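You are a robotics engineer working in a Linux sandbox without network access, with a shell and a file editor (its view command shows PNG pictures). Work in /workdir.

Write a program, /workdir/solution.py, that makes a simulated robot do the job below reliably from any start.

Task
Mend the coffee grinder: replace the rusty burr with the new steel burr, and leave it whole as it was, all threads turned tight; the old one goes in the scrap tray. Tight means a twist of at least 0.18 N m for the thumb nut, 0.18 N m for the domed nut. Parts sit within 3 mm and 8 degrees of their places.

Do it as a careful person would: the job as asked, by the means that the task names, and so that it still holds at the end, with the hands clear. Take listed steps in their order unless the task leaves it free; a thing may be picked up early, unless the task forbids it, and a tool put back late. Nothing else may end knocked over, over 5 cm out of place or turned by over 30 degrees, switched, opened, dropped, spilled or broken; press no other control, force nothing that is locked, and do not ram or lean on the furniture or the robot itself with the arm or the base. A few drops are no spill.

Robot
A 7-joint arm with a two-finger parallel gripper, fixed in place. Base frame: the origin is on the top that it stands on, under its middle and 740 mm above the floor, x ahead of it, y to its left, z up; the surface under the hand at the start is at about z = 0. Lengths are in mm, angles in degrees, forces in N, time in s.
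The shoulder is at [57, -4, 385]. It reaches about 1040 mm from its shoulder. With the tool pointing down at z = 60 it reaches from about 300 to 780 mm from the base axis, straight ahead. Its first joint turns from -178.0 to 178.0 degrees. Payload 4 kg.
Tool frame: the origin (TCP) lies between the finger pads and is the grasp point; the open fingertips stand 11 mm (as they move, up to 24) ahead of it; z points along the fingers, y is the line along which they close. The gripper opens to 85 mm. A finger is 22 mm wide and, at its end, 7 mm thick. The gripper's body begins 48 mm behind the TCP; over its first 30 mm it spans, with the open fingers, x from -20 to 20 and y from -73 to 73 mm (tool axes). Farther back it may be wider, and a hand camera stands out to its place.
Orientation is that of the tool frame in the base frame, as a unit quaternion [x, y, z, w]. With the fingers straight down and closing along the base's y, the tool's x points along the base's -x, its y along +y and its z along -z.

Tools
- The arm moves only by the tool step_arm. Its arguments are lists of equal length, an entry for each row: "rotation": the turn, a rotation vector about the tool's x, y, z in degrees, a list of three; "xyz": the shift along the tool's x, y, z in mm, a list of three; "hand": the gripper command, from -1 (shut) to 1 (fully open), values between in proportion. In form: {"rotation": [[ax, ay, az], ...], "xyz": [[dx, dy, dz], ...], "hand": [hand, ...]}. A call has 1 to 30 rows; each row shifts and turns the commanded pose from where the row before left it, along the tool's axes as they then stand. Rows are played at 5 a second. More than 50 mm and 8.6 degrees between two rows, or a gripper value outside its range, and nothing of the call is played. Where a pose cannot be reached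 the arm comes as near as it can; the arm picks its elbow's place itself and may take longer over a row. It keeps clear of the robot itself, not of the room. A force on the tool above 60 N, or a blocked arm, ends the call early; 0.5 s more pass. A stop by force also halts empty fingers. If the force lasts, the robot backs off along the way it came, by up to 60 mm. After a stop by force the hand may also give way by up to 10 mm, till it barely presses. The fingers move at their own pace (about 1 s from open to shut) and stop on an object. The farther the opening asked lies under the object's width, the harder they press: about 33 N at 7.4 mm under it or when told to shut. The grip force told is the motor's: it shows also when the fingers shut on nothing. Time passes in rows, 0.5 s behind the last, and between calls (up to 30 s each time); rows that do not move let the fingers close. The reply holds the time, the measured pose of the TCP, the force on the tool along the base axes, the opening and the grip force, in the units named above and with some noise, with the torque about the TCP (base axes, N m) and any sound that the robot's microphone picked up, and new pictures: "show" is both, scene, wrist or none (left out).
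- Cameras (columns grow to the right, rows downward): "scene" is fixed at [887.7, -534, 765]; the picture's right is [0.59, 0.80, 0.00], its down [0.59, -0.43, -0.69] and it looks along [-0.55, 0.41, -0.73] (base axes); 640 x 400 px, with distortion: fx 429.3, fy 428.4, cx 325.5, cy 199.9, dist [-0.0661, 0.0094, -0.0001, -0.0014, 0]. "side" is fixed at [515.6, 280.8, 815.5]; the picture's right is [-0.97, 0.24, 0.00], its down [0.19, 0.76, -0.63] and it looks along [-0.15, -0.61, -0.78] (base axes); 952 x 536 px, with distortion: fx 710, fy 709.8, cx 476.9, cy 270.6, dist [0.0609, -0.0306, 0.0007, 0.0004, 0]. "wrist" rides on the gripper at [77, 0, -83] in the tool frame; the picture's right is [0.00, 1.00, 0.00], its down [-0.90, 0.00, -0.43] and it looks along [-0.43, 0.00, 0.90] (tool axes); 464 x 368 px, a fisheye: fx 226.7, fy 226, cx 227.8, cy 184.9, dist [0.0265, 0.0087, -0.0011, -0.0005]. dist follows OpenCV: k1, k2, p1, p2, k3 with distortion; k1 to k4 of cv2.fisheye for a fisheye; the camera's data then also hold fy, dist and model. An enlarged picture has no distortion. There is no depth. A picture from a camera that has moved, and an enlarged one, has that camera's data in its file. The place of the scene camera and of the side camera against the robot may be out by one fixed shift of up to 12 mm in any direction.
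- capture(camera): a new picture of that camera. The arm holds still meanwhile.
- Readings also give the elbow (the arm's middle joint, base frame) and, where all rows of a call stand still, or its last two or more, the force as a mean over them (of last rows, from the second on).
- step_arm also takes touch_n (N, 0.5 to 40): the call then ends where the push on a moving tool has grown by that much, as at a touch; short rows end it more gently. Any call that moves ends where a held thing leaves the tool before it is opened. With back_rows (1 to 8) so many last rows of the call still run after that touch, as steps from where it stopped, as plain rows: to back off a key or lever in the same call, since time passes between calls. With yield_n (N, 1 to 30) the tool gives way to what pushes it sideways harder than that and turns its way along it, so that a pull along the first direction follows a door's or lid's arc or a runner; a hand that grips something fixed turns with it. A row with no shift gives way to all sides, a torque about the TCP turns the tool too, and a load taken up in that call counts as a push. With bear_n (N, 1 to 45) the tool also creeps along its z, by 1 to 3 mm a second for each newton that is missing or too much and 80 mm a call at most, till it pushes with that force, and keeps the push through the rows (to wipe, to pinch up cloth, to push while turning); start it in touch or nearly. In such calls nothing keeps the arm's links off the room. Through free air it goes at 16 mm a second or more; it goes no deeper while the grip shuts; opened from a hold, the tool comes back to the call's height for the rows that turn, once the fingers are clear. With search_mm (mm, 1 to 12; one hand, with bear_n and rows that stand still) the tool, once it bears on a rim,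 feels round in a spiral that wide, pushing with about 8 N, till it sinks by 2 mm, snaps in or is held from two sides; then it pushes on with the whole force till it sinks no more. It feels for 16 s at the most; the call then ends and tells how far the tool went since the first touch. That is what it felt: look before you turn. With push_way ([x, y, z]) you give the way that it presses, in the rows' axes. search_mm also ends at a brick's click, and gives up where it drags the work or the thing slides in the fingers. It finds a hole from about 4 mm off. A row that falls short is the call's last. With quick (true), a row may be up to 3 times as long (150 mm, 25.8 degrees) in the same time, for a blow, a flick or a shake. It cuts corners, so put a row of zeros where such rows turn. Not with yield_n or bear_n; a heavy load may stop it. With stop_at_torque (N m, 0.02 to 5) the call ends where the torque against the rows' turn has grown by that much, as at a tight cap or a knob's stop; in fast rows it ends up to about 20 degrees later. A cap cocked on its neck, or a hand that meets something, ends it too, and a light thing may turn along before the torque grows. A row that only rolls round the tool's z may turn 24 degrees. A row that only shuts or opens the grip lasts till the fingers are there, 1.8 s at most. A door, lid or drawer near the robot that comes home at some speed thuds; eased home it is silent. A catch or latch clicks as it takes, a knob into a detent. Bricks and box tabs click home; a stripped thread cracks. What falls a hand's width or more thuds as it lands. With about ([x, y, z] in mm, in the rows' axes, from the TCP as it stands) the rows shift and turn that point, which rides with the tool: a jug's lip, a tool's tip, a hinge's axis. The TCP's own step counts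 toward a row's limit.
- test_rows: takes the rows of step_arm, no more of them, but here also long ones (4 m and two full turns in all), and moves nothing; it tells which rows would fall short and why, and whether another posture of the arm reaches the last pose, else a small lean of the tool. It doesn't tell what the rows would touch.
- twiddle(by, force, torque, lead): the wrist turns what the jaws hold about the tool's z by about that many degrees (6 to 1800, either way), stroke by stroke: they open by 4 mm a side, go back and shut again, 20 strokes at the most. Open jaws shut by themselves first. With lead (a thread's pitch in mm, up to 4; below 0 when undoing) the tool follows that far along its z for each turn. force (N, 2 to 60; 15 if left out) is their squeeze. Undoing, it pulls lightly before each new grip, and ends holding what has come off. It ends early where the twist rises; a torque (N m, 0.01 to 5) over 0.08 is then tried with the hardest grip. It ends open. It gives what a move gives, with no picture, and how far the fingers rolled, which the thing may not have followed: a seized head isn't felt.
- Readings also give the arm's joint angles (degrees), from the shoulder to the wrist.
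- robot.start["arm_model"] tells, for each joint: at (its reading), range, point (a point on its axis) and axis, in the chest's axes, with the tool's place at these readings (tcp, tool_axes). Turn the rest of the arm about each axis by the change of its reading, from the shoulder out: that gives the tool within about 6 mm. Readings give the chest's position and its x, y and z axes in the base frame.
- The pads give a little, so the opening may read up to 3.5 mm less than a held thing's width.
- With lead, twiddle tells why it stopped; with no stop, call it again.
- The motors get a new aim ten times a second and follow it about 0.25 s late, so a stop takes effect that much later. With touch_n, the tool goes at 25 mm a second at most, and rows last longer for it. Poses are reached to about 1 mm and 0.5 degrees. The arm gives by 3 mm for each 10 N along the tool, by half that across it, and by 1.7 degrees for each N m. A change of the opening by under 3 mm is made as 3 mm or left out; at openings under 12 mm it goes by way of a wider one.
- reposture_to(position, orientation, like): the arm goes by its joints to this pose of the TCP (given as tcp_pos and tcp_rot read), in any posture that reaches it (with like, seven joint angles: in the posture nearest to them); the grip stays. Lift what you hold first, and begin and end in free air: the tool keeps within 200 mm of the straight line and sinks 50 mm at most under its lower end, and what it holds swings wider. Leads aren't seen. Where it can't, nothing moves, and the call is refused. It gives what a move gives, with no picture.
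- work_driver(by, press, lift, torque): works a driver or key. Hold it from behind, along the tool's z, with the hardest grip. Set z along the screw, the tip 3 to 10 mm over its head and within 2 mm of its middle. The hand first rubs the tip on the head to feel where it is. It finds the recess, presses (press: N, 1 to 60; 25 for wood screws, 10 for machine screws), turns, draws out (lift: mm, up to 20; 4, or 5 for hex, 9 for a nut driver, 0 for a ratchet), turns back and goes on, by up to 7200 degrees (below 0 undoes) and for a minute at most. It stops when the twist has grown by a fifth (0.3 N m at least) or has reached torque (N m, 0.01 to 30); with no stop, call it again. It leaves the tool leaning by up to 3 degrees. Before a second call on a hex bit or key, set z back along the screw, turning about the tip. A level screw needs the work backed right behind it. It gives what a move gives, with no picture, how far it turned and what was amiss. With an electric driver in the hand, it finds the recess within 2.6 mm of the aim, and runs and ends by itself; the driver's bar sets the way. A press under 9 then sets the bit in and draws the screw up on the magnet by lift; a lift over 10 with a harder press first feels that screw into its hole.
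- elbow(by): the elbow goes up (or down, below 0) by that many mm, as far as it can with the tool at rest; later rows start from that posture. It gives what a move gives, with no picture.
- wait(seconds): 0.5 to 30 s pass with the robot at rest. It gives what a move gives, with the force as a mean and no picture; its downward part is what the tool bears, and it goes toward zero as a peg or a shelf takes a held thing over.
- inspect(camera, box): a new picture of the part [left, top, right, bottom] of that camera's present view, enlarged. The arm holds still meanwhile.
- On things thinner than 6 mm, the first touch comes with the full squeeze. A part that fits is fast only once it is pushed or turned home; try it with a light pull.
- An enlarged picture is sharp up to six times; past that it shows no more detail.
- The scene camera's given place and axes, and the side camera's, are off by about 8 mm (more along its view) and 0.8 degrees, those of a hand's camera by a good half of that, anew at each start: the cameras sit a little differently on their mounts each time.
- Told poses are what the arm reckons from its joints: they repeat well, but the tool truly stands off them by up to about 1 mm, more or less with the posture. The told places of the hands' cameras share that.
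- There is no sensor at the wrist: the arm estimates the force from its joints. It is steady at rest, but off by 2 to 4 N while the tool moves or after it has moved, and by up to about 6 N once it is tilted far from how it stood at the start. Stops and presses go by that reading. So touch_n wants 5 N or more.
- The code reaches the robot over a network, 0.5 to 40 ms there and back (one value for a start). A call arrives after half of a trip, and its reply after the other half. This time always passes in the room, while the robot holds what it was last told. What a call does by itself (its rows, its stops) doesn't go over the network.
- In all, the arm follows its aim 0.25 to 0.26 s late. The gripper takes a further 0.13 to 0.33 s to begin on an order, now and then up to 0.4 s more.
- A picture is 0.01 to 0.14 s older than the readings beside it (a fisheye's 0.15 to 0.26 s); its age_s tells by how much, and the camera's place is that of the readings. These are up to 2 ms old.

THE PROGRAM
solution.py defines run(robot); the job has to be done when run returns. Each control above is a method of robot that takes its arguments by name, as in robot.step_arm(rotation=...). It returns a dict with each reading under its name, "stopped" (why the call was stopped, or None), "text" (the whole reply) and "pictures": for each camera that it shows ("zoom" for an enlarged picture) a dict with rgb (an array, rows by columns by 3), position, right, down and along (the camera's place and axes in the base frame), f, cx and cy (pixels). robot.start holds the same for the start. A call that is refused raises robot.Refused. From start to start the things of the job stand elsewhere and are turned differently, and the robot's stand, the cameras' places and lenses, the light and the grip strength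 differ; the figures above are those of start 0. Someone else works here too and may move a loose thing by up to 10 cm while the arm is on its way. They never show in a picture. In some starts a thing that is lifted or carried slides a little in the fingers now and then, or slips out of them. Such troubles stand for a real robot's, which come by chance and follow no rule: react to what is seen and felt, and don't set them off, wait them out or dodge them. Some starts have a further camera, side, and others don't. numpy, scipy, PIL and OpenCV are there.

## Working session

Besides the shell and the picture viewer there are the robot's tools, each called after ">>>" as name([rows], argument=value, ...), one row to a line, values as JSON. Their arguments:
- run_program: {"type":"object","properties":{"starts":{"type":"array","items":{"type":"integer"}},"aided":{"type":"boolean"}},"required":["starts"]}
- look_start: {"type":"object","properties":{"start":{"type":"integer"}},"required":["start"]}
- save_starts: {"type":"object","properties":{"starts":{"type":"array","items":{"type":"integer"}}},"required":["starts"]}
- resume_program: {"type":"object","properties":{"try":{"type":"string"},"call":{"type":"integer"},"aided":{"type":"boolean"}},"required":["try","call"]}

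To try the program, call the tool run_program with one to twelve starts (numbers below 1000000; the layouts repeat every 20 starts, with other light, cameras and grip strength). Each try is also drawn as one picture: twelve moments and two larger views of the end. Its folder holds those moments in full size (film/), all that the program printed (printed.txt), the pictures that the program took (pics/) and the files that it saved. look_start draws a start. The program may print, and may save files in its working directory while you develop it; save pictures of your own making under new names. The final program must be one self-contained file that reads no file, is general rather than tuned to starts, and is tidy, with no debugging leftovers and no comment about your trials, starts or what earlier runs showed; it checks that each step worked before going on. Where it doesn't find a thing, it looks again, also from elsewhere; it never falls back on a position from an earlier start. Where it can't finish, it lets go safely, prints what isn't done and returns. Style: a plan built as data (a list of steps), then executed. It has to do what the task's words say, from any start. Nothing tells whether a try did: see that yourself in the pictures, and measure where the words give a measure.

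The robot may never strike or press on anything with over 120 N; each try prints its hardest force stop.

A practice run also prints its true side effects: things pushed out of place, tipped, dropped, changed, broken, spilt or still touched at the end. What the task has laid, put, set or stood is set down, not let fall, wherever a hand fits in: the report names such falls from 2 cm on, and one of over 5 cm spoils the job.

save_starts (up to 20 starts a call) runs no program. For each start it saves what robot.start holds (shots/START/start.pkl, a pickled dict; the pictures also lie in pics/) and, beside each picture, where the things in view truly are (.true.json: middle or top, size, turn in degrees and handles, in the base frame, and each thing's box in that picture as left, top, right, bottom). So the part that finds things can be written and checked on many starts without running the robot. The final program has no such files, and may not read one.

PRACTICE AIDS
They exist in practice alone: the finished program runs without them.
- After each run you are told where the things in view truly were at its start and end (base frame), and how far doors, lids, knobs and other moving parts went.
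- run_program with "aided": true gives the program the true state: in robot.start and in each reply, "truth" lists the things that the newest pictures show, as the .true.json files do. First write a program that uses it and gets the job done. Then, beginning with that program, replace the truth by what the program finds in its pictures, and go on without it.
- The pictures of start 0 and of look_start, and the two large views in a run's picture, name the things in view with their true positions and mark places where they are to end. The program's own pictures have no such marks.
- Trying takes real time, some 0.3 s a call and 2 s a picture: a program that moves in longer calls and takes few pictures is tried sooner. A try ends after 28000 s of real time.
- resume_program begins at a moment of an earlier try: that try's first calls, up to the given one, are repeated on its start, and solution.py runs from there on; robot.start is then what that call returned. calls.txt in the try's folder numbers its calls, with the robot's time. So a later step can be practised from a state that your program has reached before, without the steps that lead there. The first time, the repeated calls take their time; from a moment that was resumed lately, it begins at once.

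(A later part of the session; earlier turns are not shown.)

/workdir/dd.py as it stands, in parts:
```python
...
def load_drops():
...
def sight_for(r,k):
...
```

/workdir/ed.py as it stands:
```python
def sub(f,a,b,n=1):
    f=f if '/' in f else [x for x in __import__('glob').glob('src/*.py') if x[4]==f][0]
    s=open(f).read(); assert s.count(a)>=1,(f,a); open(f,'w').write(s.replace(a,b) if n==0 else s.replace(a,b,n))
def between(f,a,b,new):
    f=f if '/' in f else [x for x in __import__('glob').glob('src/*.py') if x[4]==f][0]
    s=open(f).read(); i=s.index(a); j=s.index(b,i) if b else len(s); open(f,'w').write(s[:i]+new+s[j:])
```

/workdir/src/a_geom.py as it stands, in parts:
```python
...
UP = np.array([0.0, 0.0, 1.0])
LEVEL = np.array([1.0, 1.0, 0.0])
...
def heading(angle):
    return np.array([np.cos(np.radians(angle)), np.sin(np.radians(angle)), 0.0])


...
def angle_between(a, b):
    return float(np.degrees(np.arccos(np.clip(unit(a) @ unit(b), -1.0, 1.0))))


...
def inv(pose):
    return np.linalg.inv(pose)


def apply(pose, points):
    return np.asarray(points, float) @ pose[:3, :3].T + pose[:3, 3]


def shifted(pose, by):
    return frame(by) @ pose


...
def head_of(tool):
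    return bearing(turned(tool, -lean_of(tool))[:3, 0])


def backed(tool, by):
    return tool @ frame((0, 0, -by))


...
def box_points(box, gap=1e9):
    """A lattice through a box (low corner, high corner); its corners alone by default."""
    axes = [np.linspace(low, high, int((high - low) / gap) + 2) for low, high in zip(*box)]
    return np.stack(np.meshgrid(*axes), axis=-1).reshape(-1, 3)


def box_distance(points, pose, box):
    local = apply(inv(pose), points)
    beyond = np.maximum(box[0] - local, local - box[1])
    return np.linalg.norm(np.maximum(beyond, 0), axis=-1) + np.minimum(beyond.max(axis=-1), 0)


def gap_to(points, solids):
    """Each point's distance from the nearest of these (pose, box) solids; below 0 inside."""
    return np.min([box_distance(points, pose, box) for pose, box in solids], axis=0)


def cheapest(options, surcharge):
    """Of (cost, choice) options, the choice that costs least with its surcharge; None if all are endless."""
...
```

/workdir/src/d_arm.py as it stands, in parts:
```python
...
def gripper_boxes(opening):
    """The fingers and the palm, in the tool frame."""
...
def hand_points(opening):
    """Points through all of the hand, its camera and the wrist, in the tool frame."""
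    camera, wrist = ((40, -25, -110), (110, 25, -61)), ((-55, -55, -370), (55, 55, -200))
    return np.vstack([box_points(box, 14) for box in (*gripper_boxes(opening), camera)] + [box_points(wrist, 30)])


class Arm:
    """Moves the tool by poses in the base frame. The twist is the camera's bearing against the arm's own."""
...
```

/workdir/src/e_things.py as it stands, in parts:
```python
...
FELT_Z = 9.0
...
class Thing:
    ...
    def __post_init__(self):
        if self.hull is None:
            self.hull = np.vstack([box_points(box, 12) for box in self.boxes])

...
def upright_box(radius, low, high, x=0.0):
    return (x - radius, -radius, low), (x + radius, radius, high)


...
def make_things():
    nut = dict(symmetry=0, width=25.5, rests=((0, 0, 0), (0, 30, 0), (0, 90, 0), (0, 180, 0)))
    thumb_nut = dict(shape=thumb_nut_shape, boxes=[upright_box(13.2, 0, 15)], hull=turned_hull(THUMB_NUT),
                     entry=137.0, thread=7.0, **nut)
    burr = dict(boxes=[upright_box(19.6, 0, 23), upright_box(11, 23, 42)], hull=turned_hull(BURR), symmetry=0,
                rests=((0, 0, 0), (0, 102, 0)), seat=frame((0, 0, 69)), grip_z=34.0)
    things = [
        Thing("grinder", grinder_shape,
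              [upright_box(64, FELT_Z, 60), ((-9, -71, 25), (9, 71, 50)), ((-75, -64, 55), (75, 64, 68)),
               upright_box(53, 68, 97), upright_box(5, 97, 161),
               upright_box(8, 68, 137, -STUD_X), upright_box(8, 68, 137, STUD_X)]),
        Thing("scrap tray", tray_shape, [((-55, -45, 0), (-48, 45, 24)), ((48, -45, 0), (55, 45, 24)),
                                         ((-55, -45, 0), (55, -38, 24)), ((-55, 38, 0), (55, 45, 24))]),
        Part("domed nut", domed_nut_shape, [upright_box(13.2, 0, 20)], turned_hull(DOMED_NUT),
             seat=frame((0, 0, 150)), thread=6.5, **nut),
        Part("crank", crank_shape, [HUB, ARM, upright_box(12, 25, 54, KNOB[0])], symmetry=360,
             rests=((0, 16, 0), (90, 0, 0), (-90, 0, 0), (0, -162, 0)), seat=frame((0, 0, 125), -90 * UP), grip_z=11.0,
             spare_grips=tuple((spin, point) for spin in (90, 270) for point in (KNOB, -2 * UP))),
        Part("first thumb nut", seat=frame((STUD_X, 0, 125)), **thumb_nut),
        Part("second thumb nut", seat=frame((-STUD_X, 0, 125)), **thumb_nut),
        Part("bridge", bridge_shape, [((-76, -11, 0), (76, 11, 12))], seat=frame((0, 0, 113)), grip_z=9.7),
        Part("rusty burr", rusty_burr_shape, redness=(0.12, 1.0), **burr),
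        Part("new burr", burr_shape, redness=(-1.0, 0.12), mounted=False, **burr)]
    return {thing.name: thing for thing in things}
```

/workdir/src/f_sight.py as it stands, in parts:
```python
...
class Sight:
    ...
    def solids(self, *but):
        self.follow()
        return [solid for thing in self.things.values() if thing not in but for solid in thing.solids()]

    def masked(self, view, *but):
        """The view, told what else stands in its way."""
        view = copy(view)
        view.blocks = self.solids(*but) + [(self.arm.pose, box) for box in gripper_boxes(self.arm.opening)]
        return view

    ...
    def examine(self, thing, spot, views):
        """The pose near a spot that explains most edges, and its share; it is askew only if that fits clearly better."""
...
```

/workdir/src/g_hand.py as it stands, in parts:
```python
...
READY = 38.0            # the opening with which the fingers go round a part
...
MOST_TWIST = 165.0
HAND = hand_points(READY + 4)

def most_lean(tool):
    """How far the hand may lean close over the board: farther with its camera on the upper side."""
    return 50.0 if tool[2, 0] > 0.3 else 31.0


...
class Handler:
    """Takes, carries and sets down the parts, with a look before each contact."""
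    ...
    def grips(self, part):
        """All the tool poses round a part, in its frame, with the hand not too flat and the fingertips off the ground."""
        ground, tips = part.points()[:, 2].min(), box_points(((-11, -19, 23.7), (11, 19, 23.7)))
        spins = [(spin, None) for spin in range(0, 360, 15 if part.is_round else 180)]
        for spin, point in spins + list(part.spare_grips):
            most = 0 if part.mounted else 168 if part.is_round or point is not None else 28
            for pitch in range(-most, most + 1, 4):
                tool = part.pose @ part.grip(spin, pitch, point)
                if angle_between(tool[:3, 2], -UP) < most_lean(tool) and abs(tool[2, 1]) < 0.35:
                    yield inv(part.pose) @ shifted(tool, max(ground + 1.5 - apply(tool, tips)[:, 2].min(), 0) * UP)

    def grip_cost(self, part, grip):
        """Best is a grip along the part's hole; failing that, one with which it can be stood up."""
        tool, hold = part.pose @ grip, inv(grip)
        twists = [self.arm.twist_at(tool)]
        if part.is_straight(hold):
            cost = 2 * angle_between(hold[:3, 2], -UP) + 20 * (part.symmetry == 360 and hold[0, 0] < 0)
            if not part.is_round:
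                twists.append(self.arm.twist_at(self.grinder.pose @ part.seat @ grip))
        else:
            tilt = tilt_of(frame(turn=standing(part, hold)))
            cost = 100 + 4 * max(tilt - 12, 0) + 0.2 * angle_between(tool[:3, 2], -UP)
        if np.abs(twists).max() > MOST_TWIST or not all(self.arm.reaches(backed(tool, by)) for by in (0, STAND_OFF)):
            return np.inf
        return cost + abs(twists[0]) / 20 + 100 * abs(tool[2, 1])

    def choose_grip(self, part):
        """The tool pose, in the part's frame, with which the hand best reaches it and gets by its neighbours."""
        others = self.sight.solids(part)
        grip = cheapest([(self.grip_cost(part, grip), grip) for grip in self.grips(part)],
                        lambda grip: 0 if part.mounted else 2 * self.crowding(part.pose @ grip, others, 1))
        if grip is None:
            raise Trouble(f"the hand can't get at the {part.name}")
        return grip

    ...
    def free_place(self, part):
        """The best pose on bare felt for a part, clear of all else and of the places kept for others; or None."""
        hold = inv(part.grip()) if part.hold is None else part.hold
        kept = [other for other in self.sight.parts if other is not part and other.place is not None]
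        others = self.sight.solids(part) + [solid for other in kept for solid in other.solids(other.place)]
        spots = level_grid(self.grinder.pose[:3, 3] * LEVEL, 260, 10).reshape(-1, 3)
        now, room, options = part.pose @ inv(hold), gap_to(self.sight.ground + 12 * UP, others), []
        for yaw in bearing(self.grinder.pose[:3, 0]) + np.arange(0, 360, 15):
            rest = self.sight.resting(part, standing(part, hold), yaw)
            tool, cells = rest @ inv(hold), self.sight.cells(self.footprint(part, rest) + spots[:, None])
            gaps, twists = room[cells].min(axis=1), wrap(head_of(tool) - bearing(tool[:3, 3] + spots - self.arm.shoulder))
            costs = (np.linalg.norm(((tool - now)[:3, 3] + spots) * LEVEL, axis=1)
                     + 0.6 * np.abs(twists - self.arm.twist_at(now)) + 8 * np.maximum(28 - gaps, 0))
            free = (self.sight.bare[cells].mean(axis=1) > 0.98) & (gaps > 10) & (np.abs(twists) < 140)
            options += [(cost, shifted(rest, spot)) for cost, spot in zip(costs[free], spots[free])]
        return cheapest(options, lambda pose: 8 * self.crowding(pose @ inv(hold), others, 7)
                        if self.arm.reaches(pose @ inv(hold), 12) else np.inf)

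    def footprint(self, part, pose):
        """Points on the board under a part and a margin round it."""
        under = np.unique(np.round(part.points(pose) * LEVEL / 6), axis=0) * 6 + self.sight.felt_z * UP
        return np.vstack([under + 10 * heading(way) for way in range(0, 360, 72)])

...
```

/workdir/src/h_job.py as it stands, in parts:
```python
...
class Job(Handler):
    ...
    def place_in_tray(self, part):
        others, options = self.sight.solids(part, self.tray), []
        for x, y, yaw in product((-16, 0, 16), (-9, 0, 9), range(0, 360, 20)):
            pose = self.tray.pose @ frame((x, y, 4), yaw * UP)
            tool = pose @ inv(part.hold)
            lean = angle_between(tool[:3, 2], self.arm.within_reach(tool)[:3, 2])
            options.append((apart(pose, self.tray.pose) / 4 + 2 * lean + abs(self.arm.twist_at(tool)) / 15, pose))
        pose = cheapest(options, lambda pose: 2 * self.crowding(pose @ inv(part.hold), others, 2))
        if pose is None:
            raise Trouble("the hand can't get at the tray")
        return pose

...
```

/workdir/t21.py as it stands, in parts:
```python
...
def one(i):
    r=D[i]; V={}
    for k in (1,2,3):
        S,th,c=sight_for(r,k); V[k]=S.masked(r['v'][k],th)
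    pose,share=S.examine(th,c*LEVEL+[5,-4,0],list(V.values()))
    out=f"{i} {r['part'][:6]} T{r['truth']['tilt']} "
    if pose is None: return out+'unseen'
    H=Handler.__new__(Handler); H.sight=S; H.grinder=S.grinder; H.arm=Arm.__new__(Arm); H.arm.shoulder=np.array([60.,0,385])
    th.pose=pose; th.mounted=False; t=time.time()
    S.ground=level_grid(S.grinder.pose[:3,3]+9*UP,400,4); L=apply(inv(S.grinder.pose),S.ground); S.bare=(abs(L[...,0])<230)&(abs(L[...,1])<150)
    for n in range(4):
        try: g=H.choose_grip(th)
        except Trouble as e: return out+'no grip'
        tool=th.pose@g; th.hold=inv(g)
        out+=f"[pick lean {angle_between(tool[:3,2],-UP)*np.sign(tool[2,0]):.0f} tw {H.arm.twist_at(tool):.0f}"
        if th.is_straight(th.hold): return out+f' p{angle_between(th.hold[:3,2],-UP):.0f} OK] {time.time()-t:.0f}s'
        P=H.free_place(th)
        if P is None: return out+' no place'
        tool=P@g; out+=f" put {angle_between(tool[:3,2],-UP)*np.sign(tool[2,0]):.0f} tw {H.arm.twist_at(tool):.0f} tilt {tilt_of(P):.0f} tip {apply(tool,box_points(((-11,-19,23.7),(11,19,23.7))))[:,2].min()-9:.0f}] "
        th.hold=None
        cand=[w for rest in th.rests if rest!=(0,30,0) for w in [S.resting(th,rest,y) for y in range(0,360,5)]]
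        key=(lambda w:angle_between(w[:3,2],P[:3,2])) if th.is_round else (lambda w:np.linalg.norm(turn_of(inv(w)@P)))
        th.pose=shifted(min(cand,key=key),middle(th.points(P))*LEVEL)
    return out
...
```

```bash
cd /workdir && cat > /tmp/p11.py <<'EOF'
from ed import *
between('g','            for pitch in range(-most, most + 1, 4):','    def grip_cost(','''            for pitch in range(-most, most + 1, 4):
                tool = part.pose @ part.grip(spin, pitch, point)
                if angle_between(tool[:3, 2], -UP) < most_lean(tool) and abs(tool[2, 1]) < 0.35:
                    tool = shifted(tool, max(ground + 1.5 - apply(tool, tips)[:, 2].min(), 0) * UP)
                    for aside in (0, -5, 5):
                        grip = inv(part.pose) @ shifted(tool, aside * heading(head_of(tool)))
                        yield self.grip_cost(part, grip) + 6 * abs(aside), grip

''')
sub('g','cheapest([(self.grip_cost(part, grip), grip) for grip in self.grips(part)],','cheapest(self.grips(part),')
sub('e','upright_box(64, FELT_Z, 60),','upright_box(64, FELT_Z, 17), upright_box(60, 17, 60),')
EOF
PYTHONPATH=/workdir python3 /tmp/p11.py; cat > t22.py <<'EOF'
from dd import *
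import sys
D=load_drops()
for i in map(int,sys.argv[1:]):
    r=D[i]; V={}
    for k in (1,2,3):
        S,th,c=sight_for(r,k); V[k]=S.masked(r['v'][k],th)
    pose,share=S.examine(th,c*LEVEL+[5,-4,0],list(V.values()))
    H=Handler.__new__(Handler); H.sight=S; H.grinder=S.grinder; H.arm=Arm.__new__(Arm); H.arm.shoulder=np.array([60.,0,385])
    th.pose=pose; th.mounted=False; sol=S.solids(th); best=[]
    for cost,g in H.grips(th):
        if cost==np.inf: continue
        tool=pose@g; way=[tool]+[shifted(backed(tool,45),u*UP) for u in (0,50,100)]
        P=np.vstack([apply(p,HAND) for p in way]); d=np.array([box_distance(P,p,b) for p,b in sol]); a,b=np.unravel_index(d.argmin(),d.shape)
        best.append((d.min(),round(cost),b//len(HAND),HAND[b%len(HAND)].round().tolist(),sol[a][1].round().tolist()))
    print(i,r['part'],np.round(apply(inv(S.grinder.pose),c)),np.round(pose[:3,2]@S.grinder.pose[:3,:3],1),len(best),max(best) if best else None)
EOF
python3 t22.py 3 7 18 10 11 12 21 22 63 68 9
```

```text
3 second thumb nut [-121.   20.   17.] [-0.  0.  1.] 1139 (np.float64(-1.0064279664206879), 142, np.int64(0), [20.0, -53.0, -20.0], [[-75.0, -64.0, 55.0], [75.0, 64.0, 68.0]])
7 first thumb nut [81. 21. 17.] [-0.  0.  1.] 1260 (np.float64(1.3840072613448697), 71, np.int64(0), [110.0, 25.0, -61.0], [[-20.0, -18.0, -21.0], [20.0, 18.0, 21.0]])
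18 first thumb nut [ 15. -80.  16.] [0. 0. 1.] 900 (np.float64(-5.619276112394289), 39, np.int64(0), [-14.0, -37.0, 10.0], [[-60.0, -60.0, 17.0], [60.0, 60.0, 60.0]])
10 domed nut [43. 89. 21.] [-0.9 -0.5  0. ] 167 (np.float64(-2.4969858974342287), 462, np.int64(0), [14.0, -37.0, 10.0], [[-60.0, -60.0, 17.0], [60.0, 60.0, 60.0]])
11 crank [ -49. -103.   23.] [ 0.3  0.1 -1. ] 10 (np.float64(-14.183004031145998), 583, np.int64(0), [-20.0, -19.0, -69.0], [[-53.0, -53.0, 68.0], [53.0, 53.0, 97.0]])
12 first thumb nut [108.  46.  19.] [-0.4 -0.3  0.9] 420 (np.float64(-0.5752302275458874), 119, np.int64(0), [0.0, -29.0, 22.0], [[-55.0, -45.0, 0.0], [-48.0, 45.0, 24.0]])
21 rusty burr [202.  31.  27.] [ 0.6 -0.8 -0.2] 130 (np.float64(1.1208524697230757), 443, np.int64(0), [-14.0, -22.0, 10.0], [[48.0, -45.0, 0.0], [55.0, 45.0, 24.0]])
22 new burr [-106.  -23.   23.] [ 0.7 -0.7 -0.2] 160 (np.float64(-0.6445884677976892), 509, np.int64(0), [14.0, -37.0, -3.0], [[-75.0, -64.0, 55.0], [75.0, 64.0, 68.0]])
63 rusty burr [90.  1. 25.] [-1.  -0.  -0.2] 316 (np.float64(1.3947230984027783), 493, np.int64(0), [-20.0, -53.0, -20.0], [[-75.0, -64.0, 55.0], [75.0, 64.0, 68.0]])
68 new burr [-110.   33.   23.] [ 0.9 -0.2 -0.2] 320 (np.float64(-0.7799902563954859), 460, np.int64(0), [0.0, -20.0, 22.0], [[-13.0, -12.0, -10.0], [13.0, 12.0, 10.0]])
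9 new burr [-88. -45.  24.] [ 0.5  0.8 -0.2] 351 (np.float64(-10.347487944497871), 514, np.int64(0), [14.0, 37.0, 10.0], [[-60.0, -60.0, 17.0], [60.0, 60.0, 60.0]])
```

```bash
cd /workdir && cat > /tmp/p12.py <<'EOF'
from ed import *
sub('g','hand_points(READY + 4)','hand_points(READY)')
sub('g','others, 1))','others, 0))')
sub('g','others, 7)','others, 9)')
sub('h','others, 2))','others, 4))')
sub('e','box_points(box, 12)','box_points(box, 8)')
sub('g','LEVEL / 6), axis=0) * 6','LEVEL / 9), axis=0) * 9')
sub('g','''        else:
            tilt = tilt_of''','''        elif gap_to(part.hull, [(grip, box) for box in gripper_boxes(READY)]).min() < 0:
            return np.inf
        else:
            tilt = tilt_of''')
EOF
PYTHONPATH=/workdir python3 /tmp/p12.py; time OMP_NUM_THREADS=1 timeout 570 python3 t21.py | sed 's/pick lean //g'
```

```text
1 crank T90 [-30 tw -5 put 50 tw 140 tilt 18 tip 15] [-16 tw -51 put -16 tw -51 tilt 16 tip 12] [-16 tw -51 put -16 tw -51 tilt 16 tip 12] [-16 tw -51 put -16 tw -51 tilt 16 tip 12] 
3 second T0 [48 tw -45 put 48 tw -67 tilt 0 tip 2] [0 tw -7 p0 OK] 11s
5 rusty  T0 [-0 tw 15 p0 OK] 1s
7 first  T0 [-20 tw 19 p20 OK] 9s
8 domed  T89 [30 tw 158 put -31 tw 109 tilt 29 tip 6] [0 tw 17 p0 OK] 1s
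9 new bu T102 no grip
10 domed  T89 no grip
11 crank T162 no grip
12 first  T32 no grip
16 second T0 [0 tw -90 p0 OK] 1s
18 first  T0 no grip
19 second T180 [16 tw -128 put -31 tw -122 tilt 133 tip 6] [-30 tw 51 put 50 tw 24 tilt 14 tip 5] [0 tw 113 p0 OK] 11s
21 rusty  T102 [33 tw -30 put 50 tw -37 tilt 82 tip 19] [23 tw -42 put 50 tw -36 tilt 70 tip 23] [26 tw -42 put 50 tw -36 tilt 74 tip 21] [26 tw -42 put 50 tw -36 tilt 74 tip 21] 
22 new bu T102 [47 tw -4 put 50 tw -33 tilt 98 tip 8] [-23 tw -32 put 50 tw -32 tilt 34 tip 32] [0 tw 13 p0 OK] 4s
23 crank T75 [41 tw 53 put -31 tw -80 tilt 15 tip 18] [-16 tw 16 p0 OK] 1s
24 first  T180 [-28 tw 101 put 50 tw 57 tilt 102 tip 2] [16 tw 56 put 50 tw 56 tilt 46 tip 4] [15 tw 55 put 50 tw 56 tilt 42 tip 4] [12 tw -5 p12 OK] 6s
27 rusty  T87 unseen
28 new bu T102 [50 tw 57 put -31 tw 37 tilt 21 tip 32] [0 tw 7 p0 OK] 1s
30 domed  T180 [-28 tw 48 put 50 tw -3 tilt 102 tip 1] [-30 tw -3 put 50 tw -4 tilt 10 tip 3] [0 tw -94 p0 OK] 10s
32 first  T90 [46 tw 2 put -31 tw 58 tilt 13 tip 5] [0 tw 73 p0 OK] 1s
33 second T90 [-30 tw -98 put 50 tw -74 tilt 10 tip 3] [0 tw -28 p0 OK] 1s
36 new bu T81 unseen
37 crank T90 [30 tw -41 put -31 tw -70 tilt 32 tip -8] [-0 tw 11 p16 OK] 2s
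38 second T180 [-28 tw -42 put 50 tw 43 tilt 102 tip 1] [22 tw -139 put -31 tw -124 tilt 37 tip 4] [0 tw 7 p0 OK] 9s
42 new bu T102 [50 tw 54 put -31 tw 66 tilt 21 tip 32] [0 tw 2 p0 OK] 1s
43 domed  T45 [-13 tw -89 put -31 tw -100 tilt 9 tip 5] [0 tw -102 p0 OK] 5s
45 first  T180 [48 tw -117 put -31 tw 12 tilt 101 tip 3] [20 tw 16 put -31 tw 41 tilt 45 tip 7] [0 tw 58 p0 OK] 5s
48 rusty  T87 no grip
51 new bu T102 [-30 tw -75 put 50 tw -65 tilt 22 tip 31] [-8 tw -3 p8 OK] 2s
53 crank T162 [47 tw 5 put -31 tw 41 tilt 107 tip 27] [-30 tw -137 put 50 tw -51 tilt 18 tip 16] [-16 tw -137 p0 OK] 2s
54 second T180 [48 tw -29 put -31 tw -54 tilt 101 tip 3] [-30 tw 121 put 50 tw 95 tilt 10 tip 3] [0 tw 2 p0 OK] 8s
58 domed  T89 [44 tw -20 put -31 tw -97 tilt 17 tip 7] [0 tw -24 p0 OK] 2s
61 first  T180 [48 tw -46 put -31 tw 71 tilt 101 tip 3] [-15 tw -105 put 50 tw -107 tilt 38 tip 4] [0 tw 105 p0 OK] 7s
63 rusty  T102 [-30 tw 24 put -31 tw 26 tilt 101 tip 1] [-30 tw -151 put 50 tw -124 tilt 26 tip 31] [0 tw 24 p0 OK] 5s
65 crank T90 [-10 tw 13 put 50 tw 5 tilt 33 tip -5] [-16 tw 81 p0 OK] 2s
68 new bu T102 no grip
real	2m25.488s
user	4m38.749s
sys	0m2.048s
```

```bash
cd /workdir && wc -l src/*.py && cat src/a_geom.py src/b_view.py src/c_shapes.py
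```

```text
  137 src/a_geom.py
  205 src/b_view.py
  173 src/c_shapes.py
  150 src/d_arm.py
   92 src/e_things.py
  241 src/f_sight.py
  252 src/g_hand.py
  356 src/h_job.py
 1606 total
from copy import copy
from dataclasses import dataclass
from functools import reduce
from itertools import product
from typing import Callable

import cv2
import numpy as np
from scipy.ndimage import gaussian_filter1d, label
from scipy.spatial.transform import Rotation as Rot

# ---------------------------------------------------------------- geometry (mm, degrees)

UP = np.array([0.0, 0.0, 1.0])
LEVEL = np.array([1.0, 1.0, 0.0])


def wrap(angle):
    return (angle + 180.0) % 360.0 - 180.0


def unit(v):
    v = np.asarray(v, float)
    return v / np.maximum(np.linalg.norm(v, axis=-1, keepdims=True), 1e-9)


def heading(angle):
    return np.array([np.cos(np.radians(angle)), np.sin(np.radians(angle)), 0.0])


def bearing(v):
    return np.degrees(np.arctan2(v[..., 1], v[..., 0]))


def angle_between(a, b):
    return float(np.degrees(np.arccos(np.clip(unit(a) @ unit(b), -1.0, 1.0))))


def frame(shift=(0, 0, 0), turn=(0, 0, 0)):
    """A 4x4 pose from a shift and a rotation vector."""
    pose = np.eye(4)
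    pose[:3, :3] = cv2.Rodrigues(np.radians(np.asarray(turn, float)))[0]
    pose[:3, 3] = shift
    return pose


def turn_of(pose):
    return Rot.from_matrix(pose[:3, :3]).as_rotvec(degrees=True)


def inv(pose):
    return np.linalg.inv(pose)


def apply(pose, points):
    return np.asarray(points, float) @ pose[:3, :3].T + pose[:3, 3]


def shifted(pose, by):
    return frame(by) @ pose


def turned(pose, turn, about=None):
    """The pose turned by a base-frame rotation vector about a point (its own origin by default)."""
    about = pose[:3, 3] if about is None else np.asarray(about, float)
    return frame(about, turn) @ frame(-about) @ pose


def swing(a, b):
    """The rotation vector of the shortest turn that takes direction a to direction b."""
    return unit(np.cross(a, b)) * angle_between(a, b)


def tilt_of(pose):
    return angle_between(pose[:3, 2], UP)


def pointing(position, head, lean=(0, 0, 0)):
    """A tool pose with the fingers down and the camera toward the bearing `head`, then leaned."""
    return turned(frame(position, head * UP) @ frame(turn=(180, 0, 0)), lean)


def lean_of(tool):
    return swing(-UP, tool[:3, 2])


def head_of(tool):
    return bearing(turned(tool, -lean_of(tool))[:3, 0])


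def backed(tool, by):
    return tool @ frame((0, 0, -by))


def apart(a, b):
    """The level distance between two poses."""
    return float(np.linalg.norm((a - b)[:2, 3]))


def middle(points):
    return (points.min(axis=0) + points.max(axis=0)) / 2


def level_grid(centre, half, step):
    line = np.arange(-half, half + 0.1, step)
    return np.stack(np.meshgrid(line, line, [0.0]), axis=-1)[:, :, 0] + centre


def box_points(box, gap=1e9):
    """A lattice through a box (low corner, high corner); its corners alone by default."""
    axes = [np.linspace(low, high, int((high - low) / gap) + 2) for low, high in zip(*box)]
    return np.stack(np.meshgrid(*axes), axis=-1).reshape(-1, 3)


def box_distance(points, pose, box):
    local = apply(inv(pose), points)
    beyond = np.maximum(box[0] - local, local - box[1])
    return np.linalg.norm(np.maximum(beyond, 0), axis=-1) + np.minimum(beyond.max(axis=-1), 0)


def gap_to(points, solids):
    """Each point's distance from the nearest of these (pose, box) solids; below 0 inside."""
    return np.min([box_distance(points, pose, box) for pose, box in solids], axis=0)


def cheapest(options, surcharge):
    """Of (cost, choice) options, the choice that costs least with its surcharge; None if all are endless."""
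    least, best = np.inf, None
    for cost, choice in sorted(options, key=lambda option: option[0]):
        if cost >= least:
            break
        cost += surcharge(choice)
        if cost < least:
            least, best = cost, choice
    return best


# ---------------------------------------------------------------- pictures and outline fitting

class View:
    """One picture with its camera; `mount` corrects the told place of the camera."""

    def __init__(self, picture, mount=np.eye(4)):
        self.rgb = np.asarray(picture["rgb"], np.float32)
        axes = np.column_stack([picture["right"], picture["down"], picture["along"]])
        self.told = frame(picture["position"], turn_of(axes))
        self.pose = self.told @ mount
        self.focal = np.array([picture["f"], picture.get("fy", picture["f"])], float)
        self.centre = np.array([picture["cx"], picture["cy"]], float)
        self.model = picture.get("model")
        self.dist = picture.get("dist")
        self.blocks = []

    @property
    def eye(self):
        return self.pose[:3, 3]

    def project(self, points):
        local = (np.asarray(points, float) - self.eye) @ self.pose[:3, :3]
        xy = local[..., :2] / np.maximum(local[..., 2:], 1e-3)
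        r = np.maximum(np.linalg.norm(xy, axis=-1, keepdims=True), 1e-9)
        if self.model == "fisheye":
            a = np.arctan(r)
            xy = xy / r * a * (1 + sum(k * a ** (2 * i + 2) for i, k in enumerate(self.dist)))
        elif self.model == "radial":
            r2 = np.minimum(r, 1.5) ** 2
            xy = xy * (1 + self.dist[0] * r2 + self.dist[1] * r2 ** 2)
        return xy * self.focal + self.centre

    def scale(self, point):
        """Pixels to the millimetre at a point."""
        return self.focal[0] / np.linalg.norm(point - self.eye)

    def sample(self, pixels, image=None):
        image = self.rgb if image is None else image
        flat = np.clip(pixels.reshape(-1, 2), -9, 9999).astype(np.float32)
        grid = np.resize(flat, (len(flat) // 1024 + 1, 1024, 2))
        values = cv2.remap(image, grid, None, cv2.INTER_LINEAR, borderMode=cv2.BORDER_REPLICATE)
        return values.reshape(-1, *image.shape[2:])[:len(flat)].reshape(*pixels.shape[:-1], *image.shape[2:])

    def shows(self, points):
        """Which of these points lie in the picture with nothing known in front of them."""
        pixels = self.project(points)
        seen = np.all((pixels > 2) & (pixels < np.array(self.rgb.shape[1::-1]) - 3), axis=-1)
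        for pose, (low, high) in self.blocks:
            start = apply(inv(pose), self.eye)
            way = apply(inv(pose), points) - start + 1e-9
            ends = (low - start) / way, (high - start) / way
            enter, leave = np.minimum(*ends).max(axis=-1), np.maximum(*ends).min(axis=-1)
            seen &= ~((enter < leave) & (leave > 0) & (leave < 1))
        return seen


def ramp(value, low, high):
    return np.clip((value - low) / (high - low), 0.0, 1.0)


def tones(rgb):
    """Colour measures that grow inside an outline of that tone."""
    r, g, b = np.moveaxis(rgb, -1, 0)
    total = r + g + b + 30.0
    light = np.log(total) / 3
    return {"blue": (b - r) / total, "gold": (r + g - 2 * b) / total, "red": (r - g) / total,
            "light": light, "dark": -light}


class Outline:
    """Points on the visible edges of a shape, each with its tangent, outward way and tone."""

    def __init__(self, shape, view, pose):
        eye = apply(inv(pose), view.eye)
        pieces = shape(eye)
        points, along, outward = (np.vstack([piece[i] for piece in pieces]) for i in range(3))
        tone = np.concatenate([[piece[3]] * len(piece[0]) for piece in pieces])
        pixels = view.project(apply(pose, points))
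        keep = view.shows(apply(pose, points))
        self.points, self.tone, self.pixels = points[keep], tone[keep], pixels[keep]
        self.view, self.pose, self.in_sight = view, pose, np.sum(keep) / max(len(keep), 1)
        self.along = unit(view.project(apply(pose, self.points + 0.05 * along[keep])) - self.pixels)
        normal = self.along[:, ::-1] * [1, -1]
        out = view.project(apply(pose, self.points + 0.05 * outward[keep])) - self.pixels
        self.normal = normal * np.where(np.sum(normal * out, axis=1) < 0, -1, 1)[:, None]

    def edges(self, reach):
        """Edge strength (0..1) along each normal, up to `reach` pixels either way, and its exact place."""
        steps = np.arange(-reach - 4, reach + 5)
        line = self.pixels[:, None] + steps[None, :, None] * self.normal[:, None]
        colour = np.mean([self.view.sample(line + k * self.along[:, None]) for k in (-2, -1, 0, 1, 2)], axis=0)
        level = gaussian_filter1d(colour.mean(axis=2), 2.0, axis=1)
        slope = np.linalg.norm(gaussian_filter1d(colour, 0.9, axis=1, order=1), axis=2) / (level + 40.0)
        left, mid, right = slope[:, 3:-5], slope[:, 4:-4], slope[:, 5:-3]
        peak = (mid > left) & (mid >= right)
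        place = steps[4:-4] + np.clip(0.5 * (right - left) / np.maximum(2 * mid - left - right, 1e-9), -0.5, 0.5)
        strength = peak * np.maximum(mid - 0.02, 0.0) / (mid + 0.05)
        for name, measure in tones(colour).items():
            rows = self.tone == name
            step = (measure[rows, 2:-6] + measure[rows, 1:-7] - measure[rows, 6:-2] - measure[rows, 7:-1]) / 2
            strength[rows] *= ramp(step, 0.0, 0.04)
        return strength, place

    def contrast(self, image, shifts, width):
        """For each shift of the outline, how much of it has other colours `width` pixels in and out."""
        some = slice(None, None, len(self.points) // 60 + 1)
        pixels = self.view.project(apply(self.pose, self.points[some]) + shifts[:, None])
        inner, outer, behind, ahead = (self.view.sample(pixels + side * width * way[some], image)
                                       for way in (self.normal, self.along) for side in (-1, 1))
        step = np.linalg.norm(inner - outer, axis=-1) - np.linalg.norm(ahead - behind, axis=-1)
        score = ramp(step / ((inner + outer).mean(axis=-1) / 2 + 40.0), 0.04, 0.25)
        for (name, inside), outside in zip(tones(inner).items(), tones(outer).values()):
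            rows = self.tone[some] == name
            score[:, rows] *= ramp((inside - outside)[:, rows], 0.0, 0.06)
        return score.mean(axis=1) * np.sqrt(self.in_sight)


def fit(scene, spread, reach, rounds=7):
    """Fits outlines to picture edges.

    scene(x) lists (view, shape, pose) for the parameters x; `spread` is their expected size about 0 and
    `reach` how many pixels off the outlines may start. Returns x and the share of the outlines that lies on edges.
    """
    spread = np.asarray(spread, float)
    x = np.zeros(len(spread))

    def offsets(outlines, values):
        return np.concatenate([np.sum((view.project(apply(pose, o.points)) - o.pixels) * o.normal, axis=1)
                               for o, (view, _, pose) in zip(outlines, scene(values))])

    for turn in range(rounds):
        outlines = [Outline(shape, view, pose) for view, shape, pose in scene(x)]
        if sum(len(o.points) for o in outlines) < 12:
            return x, 0.0
        span = int(max(reach * 0.5 ** turn, 3))
        strength, place = (np.vstack(part) for part in zip(*(o.edges(span) for o in outlines)))
        slopes = np.column_stack([offsets(outlines, x + 0.01 * step) * 100 for step in np.diag(spread)])
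        move = best_move(strength, slopes, x / spread, span) if span > 4 else np.zeros(len(x))
        rows = np.arange(len(place))
        for width in np.geomspace(max(span / 4, 1.5), max(span / 10, 0.8), 5):
            miss = place - (slopes @ move)[:, None]
            weights = strength / (1 + (miss / width) ** 2) ** 2
            best = weights.argmax(axis=1)
            weight = weights[rows, best] / max(width, 1.0) ** 2
            normal = slopes.T @ (slopes * weight[:, None]) + np.eye(len(x))
            move = np.linalg.solve(normal, slopes.T @ (weight * place[rows, best]) - x / spread)
        x = x + move * spread
    view, _, pose = scene(x)[-1]
    on_edge = np.abs(miss) < np.clip(0.25 * view.scale(pose[:3, 3]), 1.3, 2.5)
    return x, float(np.mean(np.max(ramp(strength, 0.0, 0.3) * on_edge, axis=1)))


def best_move(strength, slopes, start, span):
    """A seeded random search for the parameter step that puts most outline points on edges."""
    random = np.random.default_rng(0)
    rows = np.arange(0, len(slopes), len(slopes) // 300 + 1)
    shape = np.linalg.cholesky(np.linalg.inv(slopes.T @ slopes / len(slopes) / (span / 2.5) ** 2 + np.eye(len(start))))
    moves = np.zeros((1, len(start)))
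    for size in (1.0, 0.4, 0.15):
        blur = max(span * size / 7, 0.8)
        field = gaussian_filter1d(strength[rows], blur, axis=1, mode="constant") * blur * 2.5
        field = np.pad(np.minimum(field, 0.8), ((0, 0), (1, 1)))
        tries = moves[random.integers(len(moves), size=3000)]
        moves = np.vstack([moves, tries + random.normal(size=tries.shape) @ shape.T * size])
        at = np.clip((moves @ slopes[rows].T).round().astype(int) + span + 1, 0, 2 * span + 2)
        score = field[np.arange(len(rows)), at].mean(axis=1) - 0.005 * np.sum((moves + start) ** 2, axis=1)
        moves = moves[np.argsort(-score)[:12]]
    return moves[0]


def refine(views, shape, pose, spread, reach, yaw=None):
    """The pose that fits the views best, and its share; earlier views may be a little off against the last.

    `spread` holds the expected shifts and turns along level axes, whose x has the bearing `yaw` or else that of
    the pose; `reach` is how many mm the pose may be off.
    """
    axes = frame(pose[:3, 3], (bearing(pose[:3, 0]) if yaw is None else yaw) * UP)
    local = inv(axes) @ pose

    def scene(x):
        moved = axes @ frame(x[:3], x[3:6]) @ local
        slips = [*x[6:].reshape(-1, 2), (0, 0)]
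        return [(view, shape, shifted(moved, (*slip, 0))) for view, slip in zip(views, slips)]

    pixels = reach * max(view.scale(pose[:3, 3]) for view in views)
    x, share = fit(scene, [*np.maximum(spread, 1e-3), *[0.2, 0.2] * (len(views) - 1)], np.clip(pixels, 5, 60))
    return scene(x)[-1][2], share


def search(views, shape, poses, half, step):
    """Slides each pose over a level square about its place; gives their best spots, the best of all first."""
    shifts = level_grid(np.zeros(3), half, step).reshape(-1, 3)
    images = [cv2.GaussianBlur(view.rgb, (0, 0), 0.7) for view in views]
    found = []
    for pose in poses:
        score = np.zeros(len(shifts))
        for view, image in zip(views, images):
            outline = Outline(shape, view, pose)
            if outline.in_sight > 0.5:
                score += outline.contrast(image, shifts, max(0.6 * step * view.scale(pose[:3, 3]), 1.5))
        if score.any():
            found.append((score.max(), shifted(pose, shifts[score.argmax()])))
    return [pose for _, pose in sorted(found, key=lambda item: -item[0])]


# ---------------------------------------------------------------- shapes of the parts
# A shape takes the eye's place in the part's frame and lists the edges that show from there.
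# A part's frame has its origin in the middle of the underside and z along its hole.

STUD_X = 62.0
THUMB_NUT = ((8, 0), (8, 4), (13.2, 5.4), (13.2, 15))        # profiles: (radius, z) from the underside up
DOMED_NUT = ((8, 0), (8, 4), (13.2, 5.2), (13.2, 15), (6.5, 19.5))
BURR = ((19.6, 0), (19.6, 3), (12.3, 22), (11.05, 23), (11.05, 42))
HUB, ARM = ((-11, -11, 0), (11, 11, 25)), ((11, -6.85, 19), (80, 6.85, 24.7))
KNOB = np.array([72.0, 0.0, 42.0])


def facing(eye, points, normal):
    return np.sum(unit(eye - points) * normal, axis=-1)


def ring(eye, radius, z, tone, x=0.0, when=lambda face: face(0, 1) > 0.1):
    """A level circle; `when` picks its points by face(out, up): how a face with that normal there faces the eye."""
    a = np.linspace(0, 2 * np.pi, int(np.clip(5 * radius, 24, 120)), endpoint=False)
    out = np.column_stack([np.cos(a), np.sin(a), 0 * a])
    points = radius * out + [x, 0, z]
    keep = when(lambda outward, upward: facing(eye, points, outward * out + upward * UP))
    return points[keep], np.cross(UP, out)[keep], out[keep], tone


def line(start, end, outward, tone, gap=2.0):
    start, end = np.asarray(start, float), np.asarray(end, float)
    count = max(int(np.linalg.norm(end - start) / gap), 2)
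    points = start + (np.arange(count)[:, None] + 0.5) / count * (end - start)
    return points, np.tile(unit(end - start), (count, 1)), np.tile(np.asarray(outward, float), (count, 1)), tone


def silhouette(eye, pieces, inside):
    """The pieces without their points that lie before or behind the body; inside(points) tells what is in it."""
    kept = []
    for points, along, outward, tone in pieces:
        rays = points[:, None] + unit(eye - points)[:, None] * np.arange(-60, 60, 2.0)[:, None]
        clear = ~inside(rays).any(axis=1)
        kept.append((points[clear], along[clear], outward[clear], tone))
    return kept


def lathe(eye, profile, tone):
    """The silhouette of a turned body."""
    radii, heights = np.transpose(profile)
    normals = np.vstack([(0, -1), unit(np.column_stack([np.diff(heights), -np.diff(radii)])), (0, 1)])
    pieces = []
    for (radius, z), below, above in zip(profile, normals, normals[1:]):
        points, along, out, _ = ring(eye, radius, z, tone, when=lambda face: face(*below) * face(*above) < 0)
        pieces.append((points, along, out * (below + above)[0] + UP * (below + above)[1], tone))
    for (r0, z0), (r1, z1), (out, up) in zip(profile, profile[1:], normals[1:]):
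        cosine = (r0 - up / out * (eye[2] - z0)) / max(np.hypot(*eye[:2]), 1e-6)
        for side in (-1, 1) if abs(cosine) < 0.9 else ():
            way = heading(bearing(eye) + side * np.degrees(np.arccos(cosine)))
            pieces.append(line(r0 * way + z0 * UP, r1 * way + z1 * UP, out * way + up * UP, tone, 1.5))
    return silhouette(eye, pieces, lambda p: np.hypot(p[..., 0], p[..., 1])
                      < np.interp(p[..., 2], heights, radii, left=0, right=0) - 0.3)


def ball(eye, centre, radius, tone):
    way = unit(eye - centre)
    dip = radius / np.linalg.norm(eye - centre)
    first = unit(np.cross(way, [0.6, 0.8, 0.0]))
    a = np.linspace(0, 2 * np.pi, 48, endpoint=False)[:, None]
    out = first * np.cos(a) + np.cross(way, first) * np.sin(a)
    return centre + radius * (dip * way + np.sqrt(1 - dip ** 2) * out), np.cross(way, out), out, tone


def oblong(low, high, z, tone, gap=2.0):
    """The four edges of a level rectangle: two along x, then two along y."""
    (x0, y0), (x1, y1) = low, high
    return [line((x0, y0, z), (x1, y0, z), (0, -1, 0), tone, gap), line((x0, y1, z), (x1, y1, z), (0, 1, 0), tone, gap),
            line((x0, y0, z), (x0, y1, z), (-1, 0, 0), tone, gap), line((x1, y0, z), (x1, y1, z), (1, 0, 0), tone, gap)]


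def block(eye, low, high, tone, gap=2.0):
    """The edges in the silhouette of a box."""
    bounds, pieces = np.array([low, high], float), []
    for axes in ([1, 2], [0, 2], [0, 1]):
        for sides in np.ndindex(2, 2):
            ends, normals = bounds.copy(), np.eye(3)[axes] * (2 * np.array(sides)[:, None] - 1)
            ends[:, axes] = bounds[sides, axes]
            if np.prod(facing(eye, ends[0], normals)) < 0 and np.any(ends[0] != ends[1]):
                pieces.append(line(*ends, normals.sum(axis=0), tone, gap))
    return pieces


def nearest_face(eye, box, tone):
    """The edges of that long face of a box which looks most toward the eye."""
    bounds = np.array(box, float)
    axis = 1 + np.argmax(np.abs(eye - middle(bounds))[1:])
    bounds[:, axis] = np.clip(eye[axis], *bounds[:, axis])
    return block(eye, *bounds, tone, 2.0)


def open_pads_shape(eye):
    """The finger pads in the tool frame, with the gripper fully open."""
    pieces = []
    for k in (-1, 1):
        pieces += [line((-11, k * 42.75, -24), (-11, k * 42.75, 3), (0, -k, 0), "dark", 0.7),
                   line((11, k * 49.25, -25), (11, k * 49.25, 4), (0, k, 0), "any", 0.7),
                   line((11, k * 44.1, -25), (11, k * 44.1, 4), (0, -k, 0), "light", 0.7),
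                   line((-5, k * 42.5, 10.3), (5, k * 42.5, 10.3), UP, "dark", 0.5),
                   line((11, k * 44.5, -26.7), (11, k * 49, -26.7), -UP, "light", 0.2),
                   line((9, k * 43.3, 9.95), (9, k * 48.5, 9.95), UP, "dark", 0.2)]
    return pieces


def grinder_shape(eye):
    """The bowl's rim, and the edges of the top plate that the bowl does not hide."""
    pieces = [ring(eye, 52.5, 97, "blue"), ring(eye, 48.8, 97, "dark")]
    for points, along, outward, tone in block(eye, (-75, -64, 63.3), (75, 64, 66.5), "any", 4.0):
        at_rim = points + (eye - points) * (97 - points[:, 2:]) / (eye[2] - points[:, 2:])
        clear = np.hypot(at_rim[:, 0], at_rim[:, 1]) > 54
        pieces.append((points[clear], along[clear], outward[clear], tone))
    return pieces


def from_above(eye, z):
    return angle_between(eye - z * UP, UP) < 55


def nut_underside(eye):
    """The hole and the neck's rim, which tell a nut that lies upside down."""
    return [ring(eye, 4, 0, "dark", when=lambda face: face(0, -1) > 0.5),
            ring(eye, 8, 0, "any", when=lambda face: (face(0, -1) > 0.5) & (face(1, 0) > 0))]


def thumb_nut_shape(eye):
    return [*lathe(eye, THUMB_NUT, "gold"), *nut_underside(eye), ring(eye, 3.2, 15, "any"),
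            ring(eye, 13.2, 15, "light", when=lambda face: (face(0, 1) > 0.5) & (face(1, 0) > 0))]


def domed_nut_shape(eye):
    return [*lathe(eye, DOMED_NUT, "dark"), *nut_underside(eye)]


def burr_shape(eye, tone="light"):
    if not from_above(eye, 42):
        return [*lathe(eye, BURR, "any"), ring(eye, 6.1, 0, "any", when=lambda face: face(0, -1) > 0.3),
                ring(eye, 19.6, 0, "any", when=lambda face: (face(0, -1) > 0) & (face(1, 0) > 0)),
                ring(eye, 11.05, 23, "any", when=lambda face: face(1, 0) > 0.3)]
    return [ring(eye, 11.05, 42, tone), ring(eye, 6.1, 42, "dark"),
            ring(eye, 11.05, 23, "any", when=lambda face: face(1, 0) > 0.1),
            ring(eye, 19.6, 0.3, "any", when=lambda face: face(1, 0) > -0.1)]


def rusty_burr_shape(eye):
    return burr_shape(eye, "any")


def bridge_shape(eye):
    return [*block(eye, (-76, -11, 0), (76, 11, 12), "dark", 2.5), ring(eye, 6.5, 12, "any"),
            ring(eye, 3.75, 12, "any", -STUD_X), ring(eye, 3.75, 12, "any", STUD_X)]


def crank_arm_shape(eye):
    return [*oblong((14, -6.85), (56, 6.85), 24.7, "any")[:2], ball(eye, KNOB, 12, "any")]


def crank_shape(eye):
    if from_above(eye, 25):
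        return [*crank_arm_shape(eye), *oblong((-11, -11), (11, 11), 25, "any", 1.2)[:3],
                *oblong((-4.7, -4.7), (4.7, 4.7), 25, "dark", 1.2)]
    hole = oblong((-4.7, -4.7), (4.7, 4.7), 0, "dark", 1.2) if from_above(-eye, 0) else []
    knob = silhouette(eye, [ball(eye, KNOB, 12, "any")], lambda p: box_distance(p, np.eye(4), ARM) < 0)
    return [*nearest_face(eye, HUB, "any"), *nearest_face(eye, ARM, "any"), *hole, *knob]


def tray_shape(eye):
    return oblong((-45, -45), (45, 45), 23, "red", 3.0)[:2] + oblong((-55, -35), (55, 35), 23, "red", 3.0)[2:]
```

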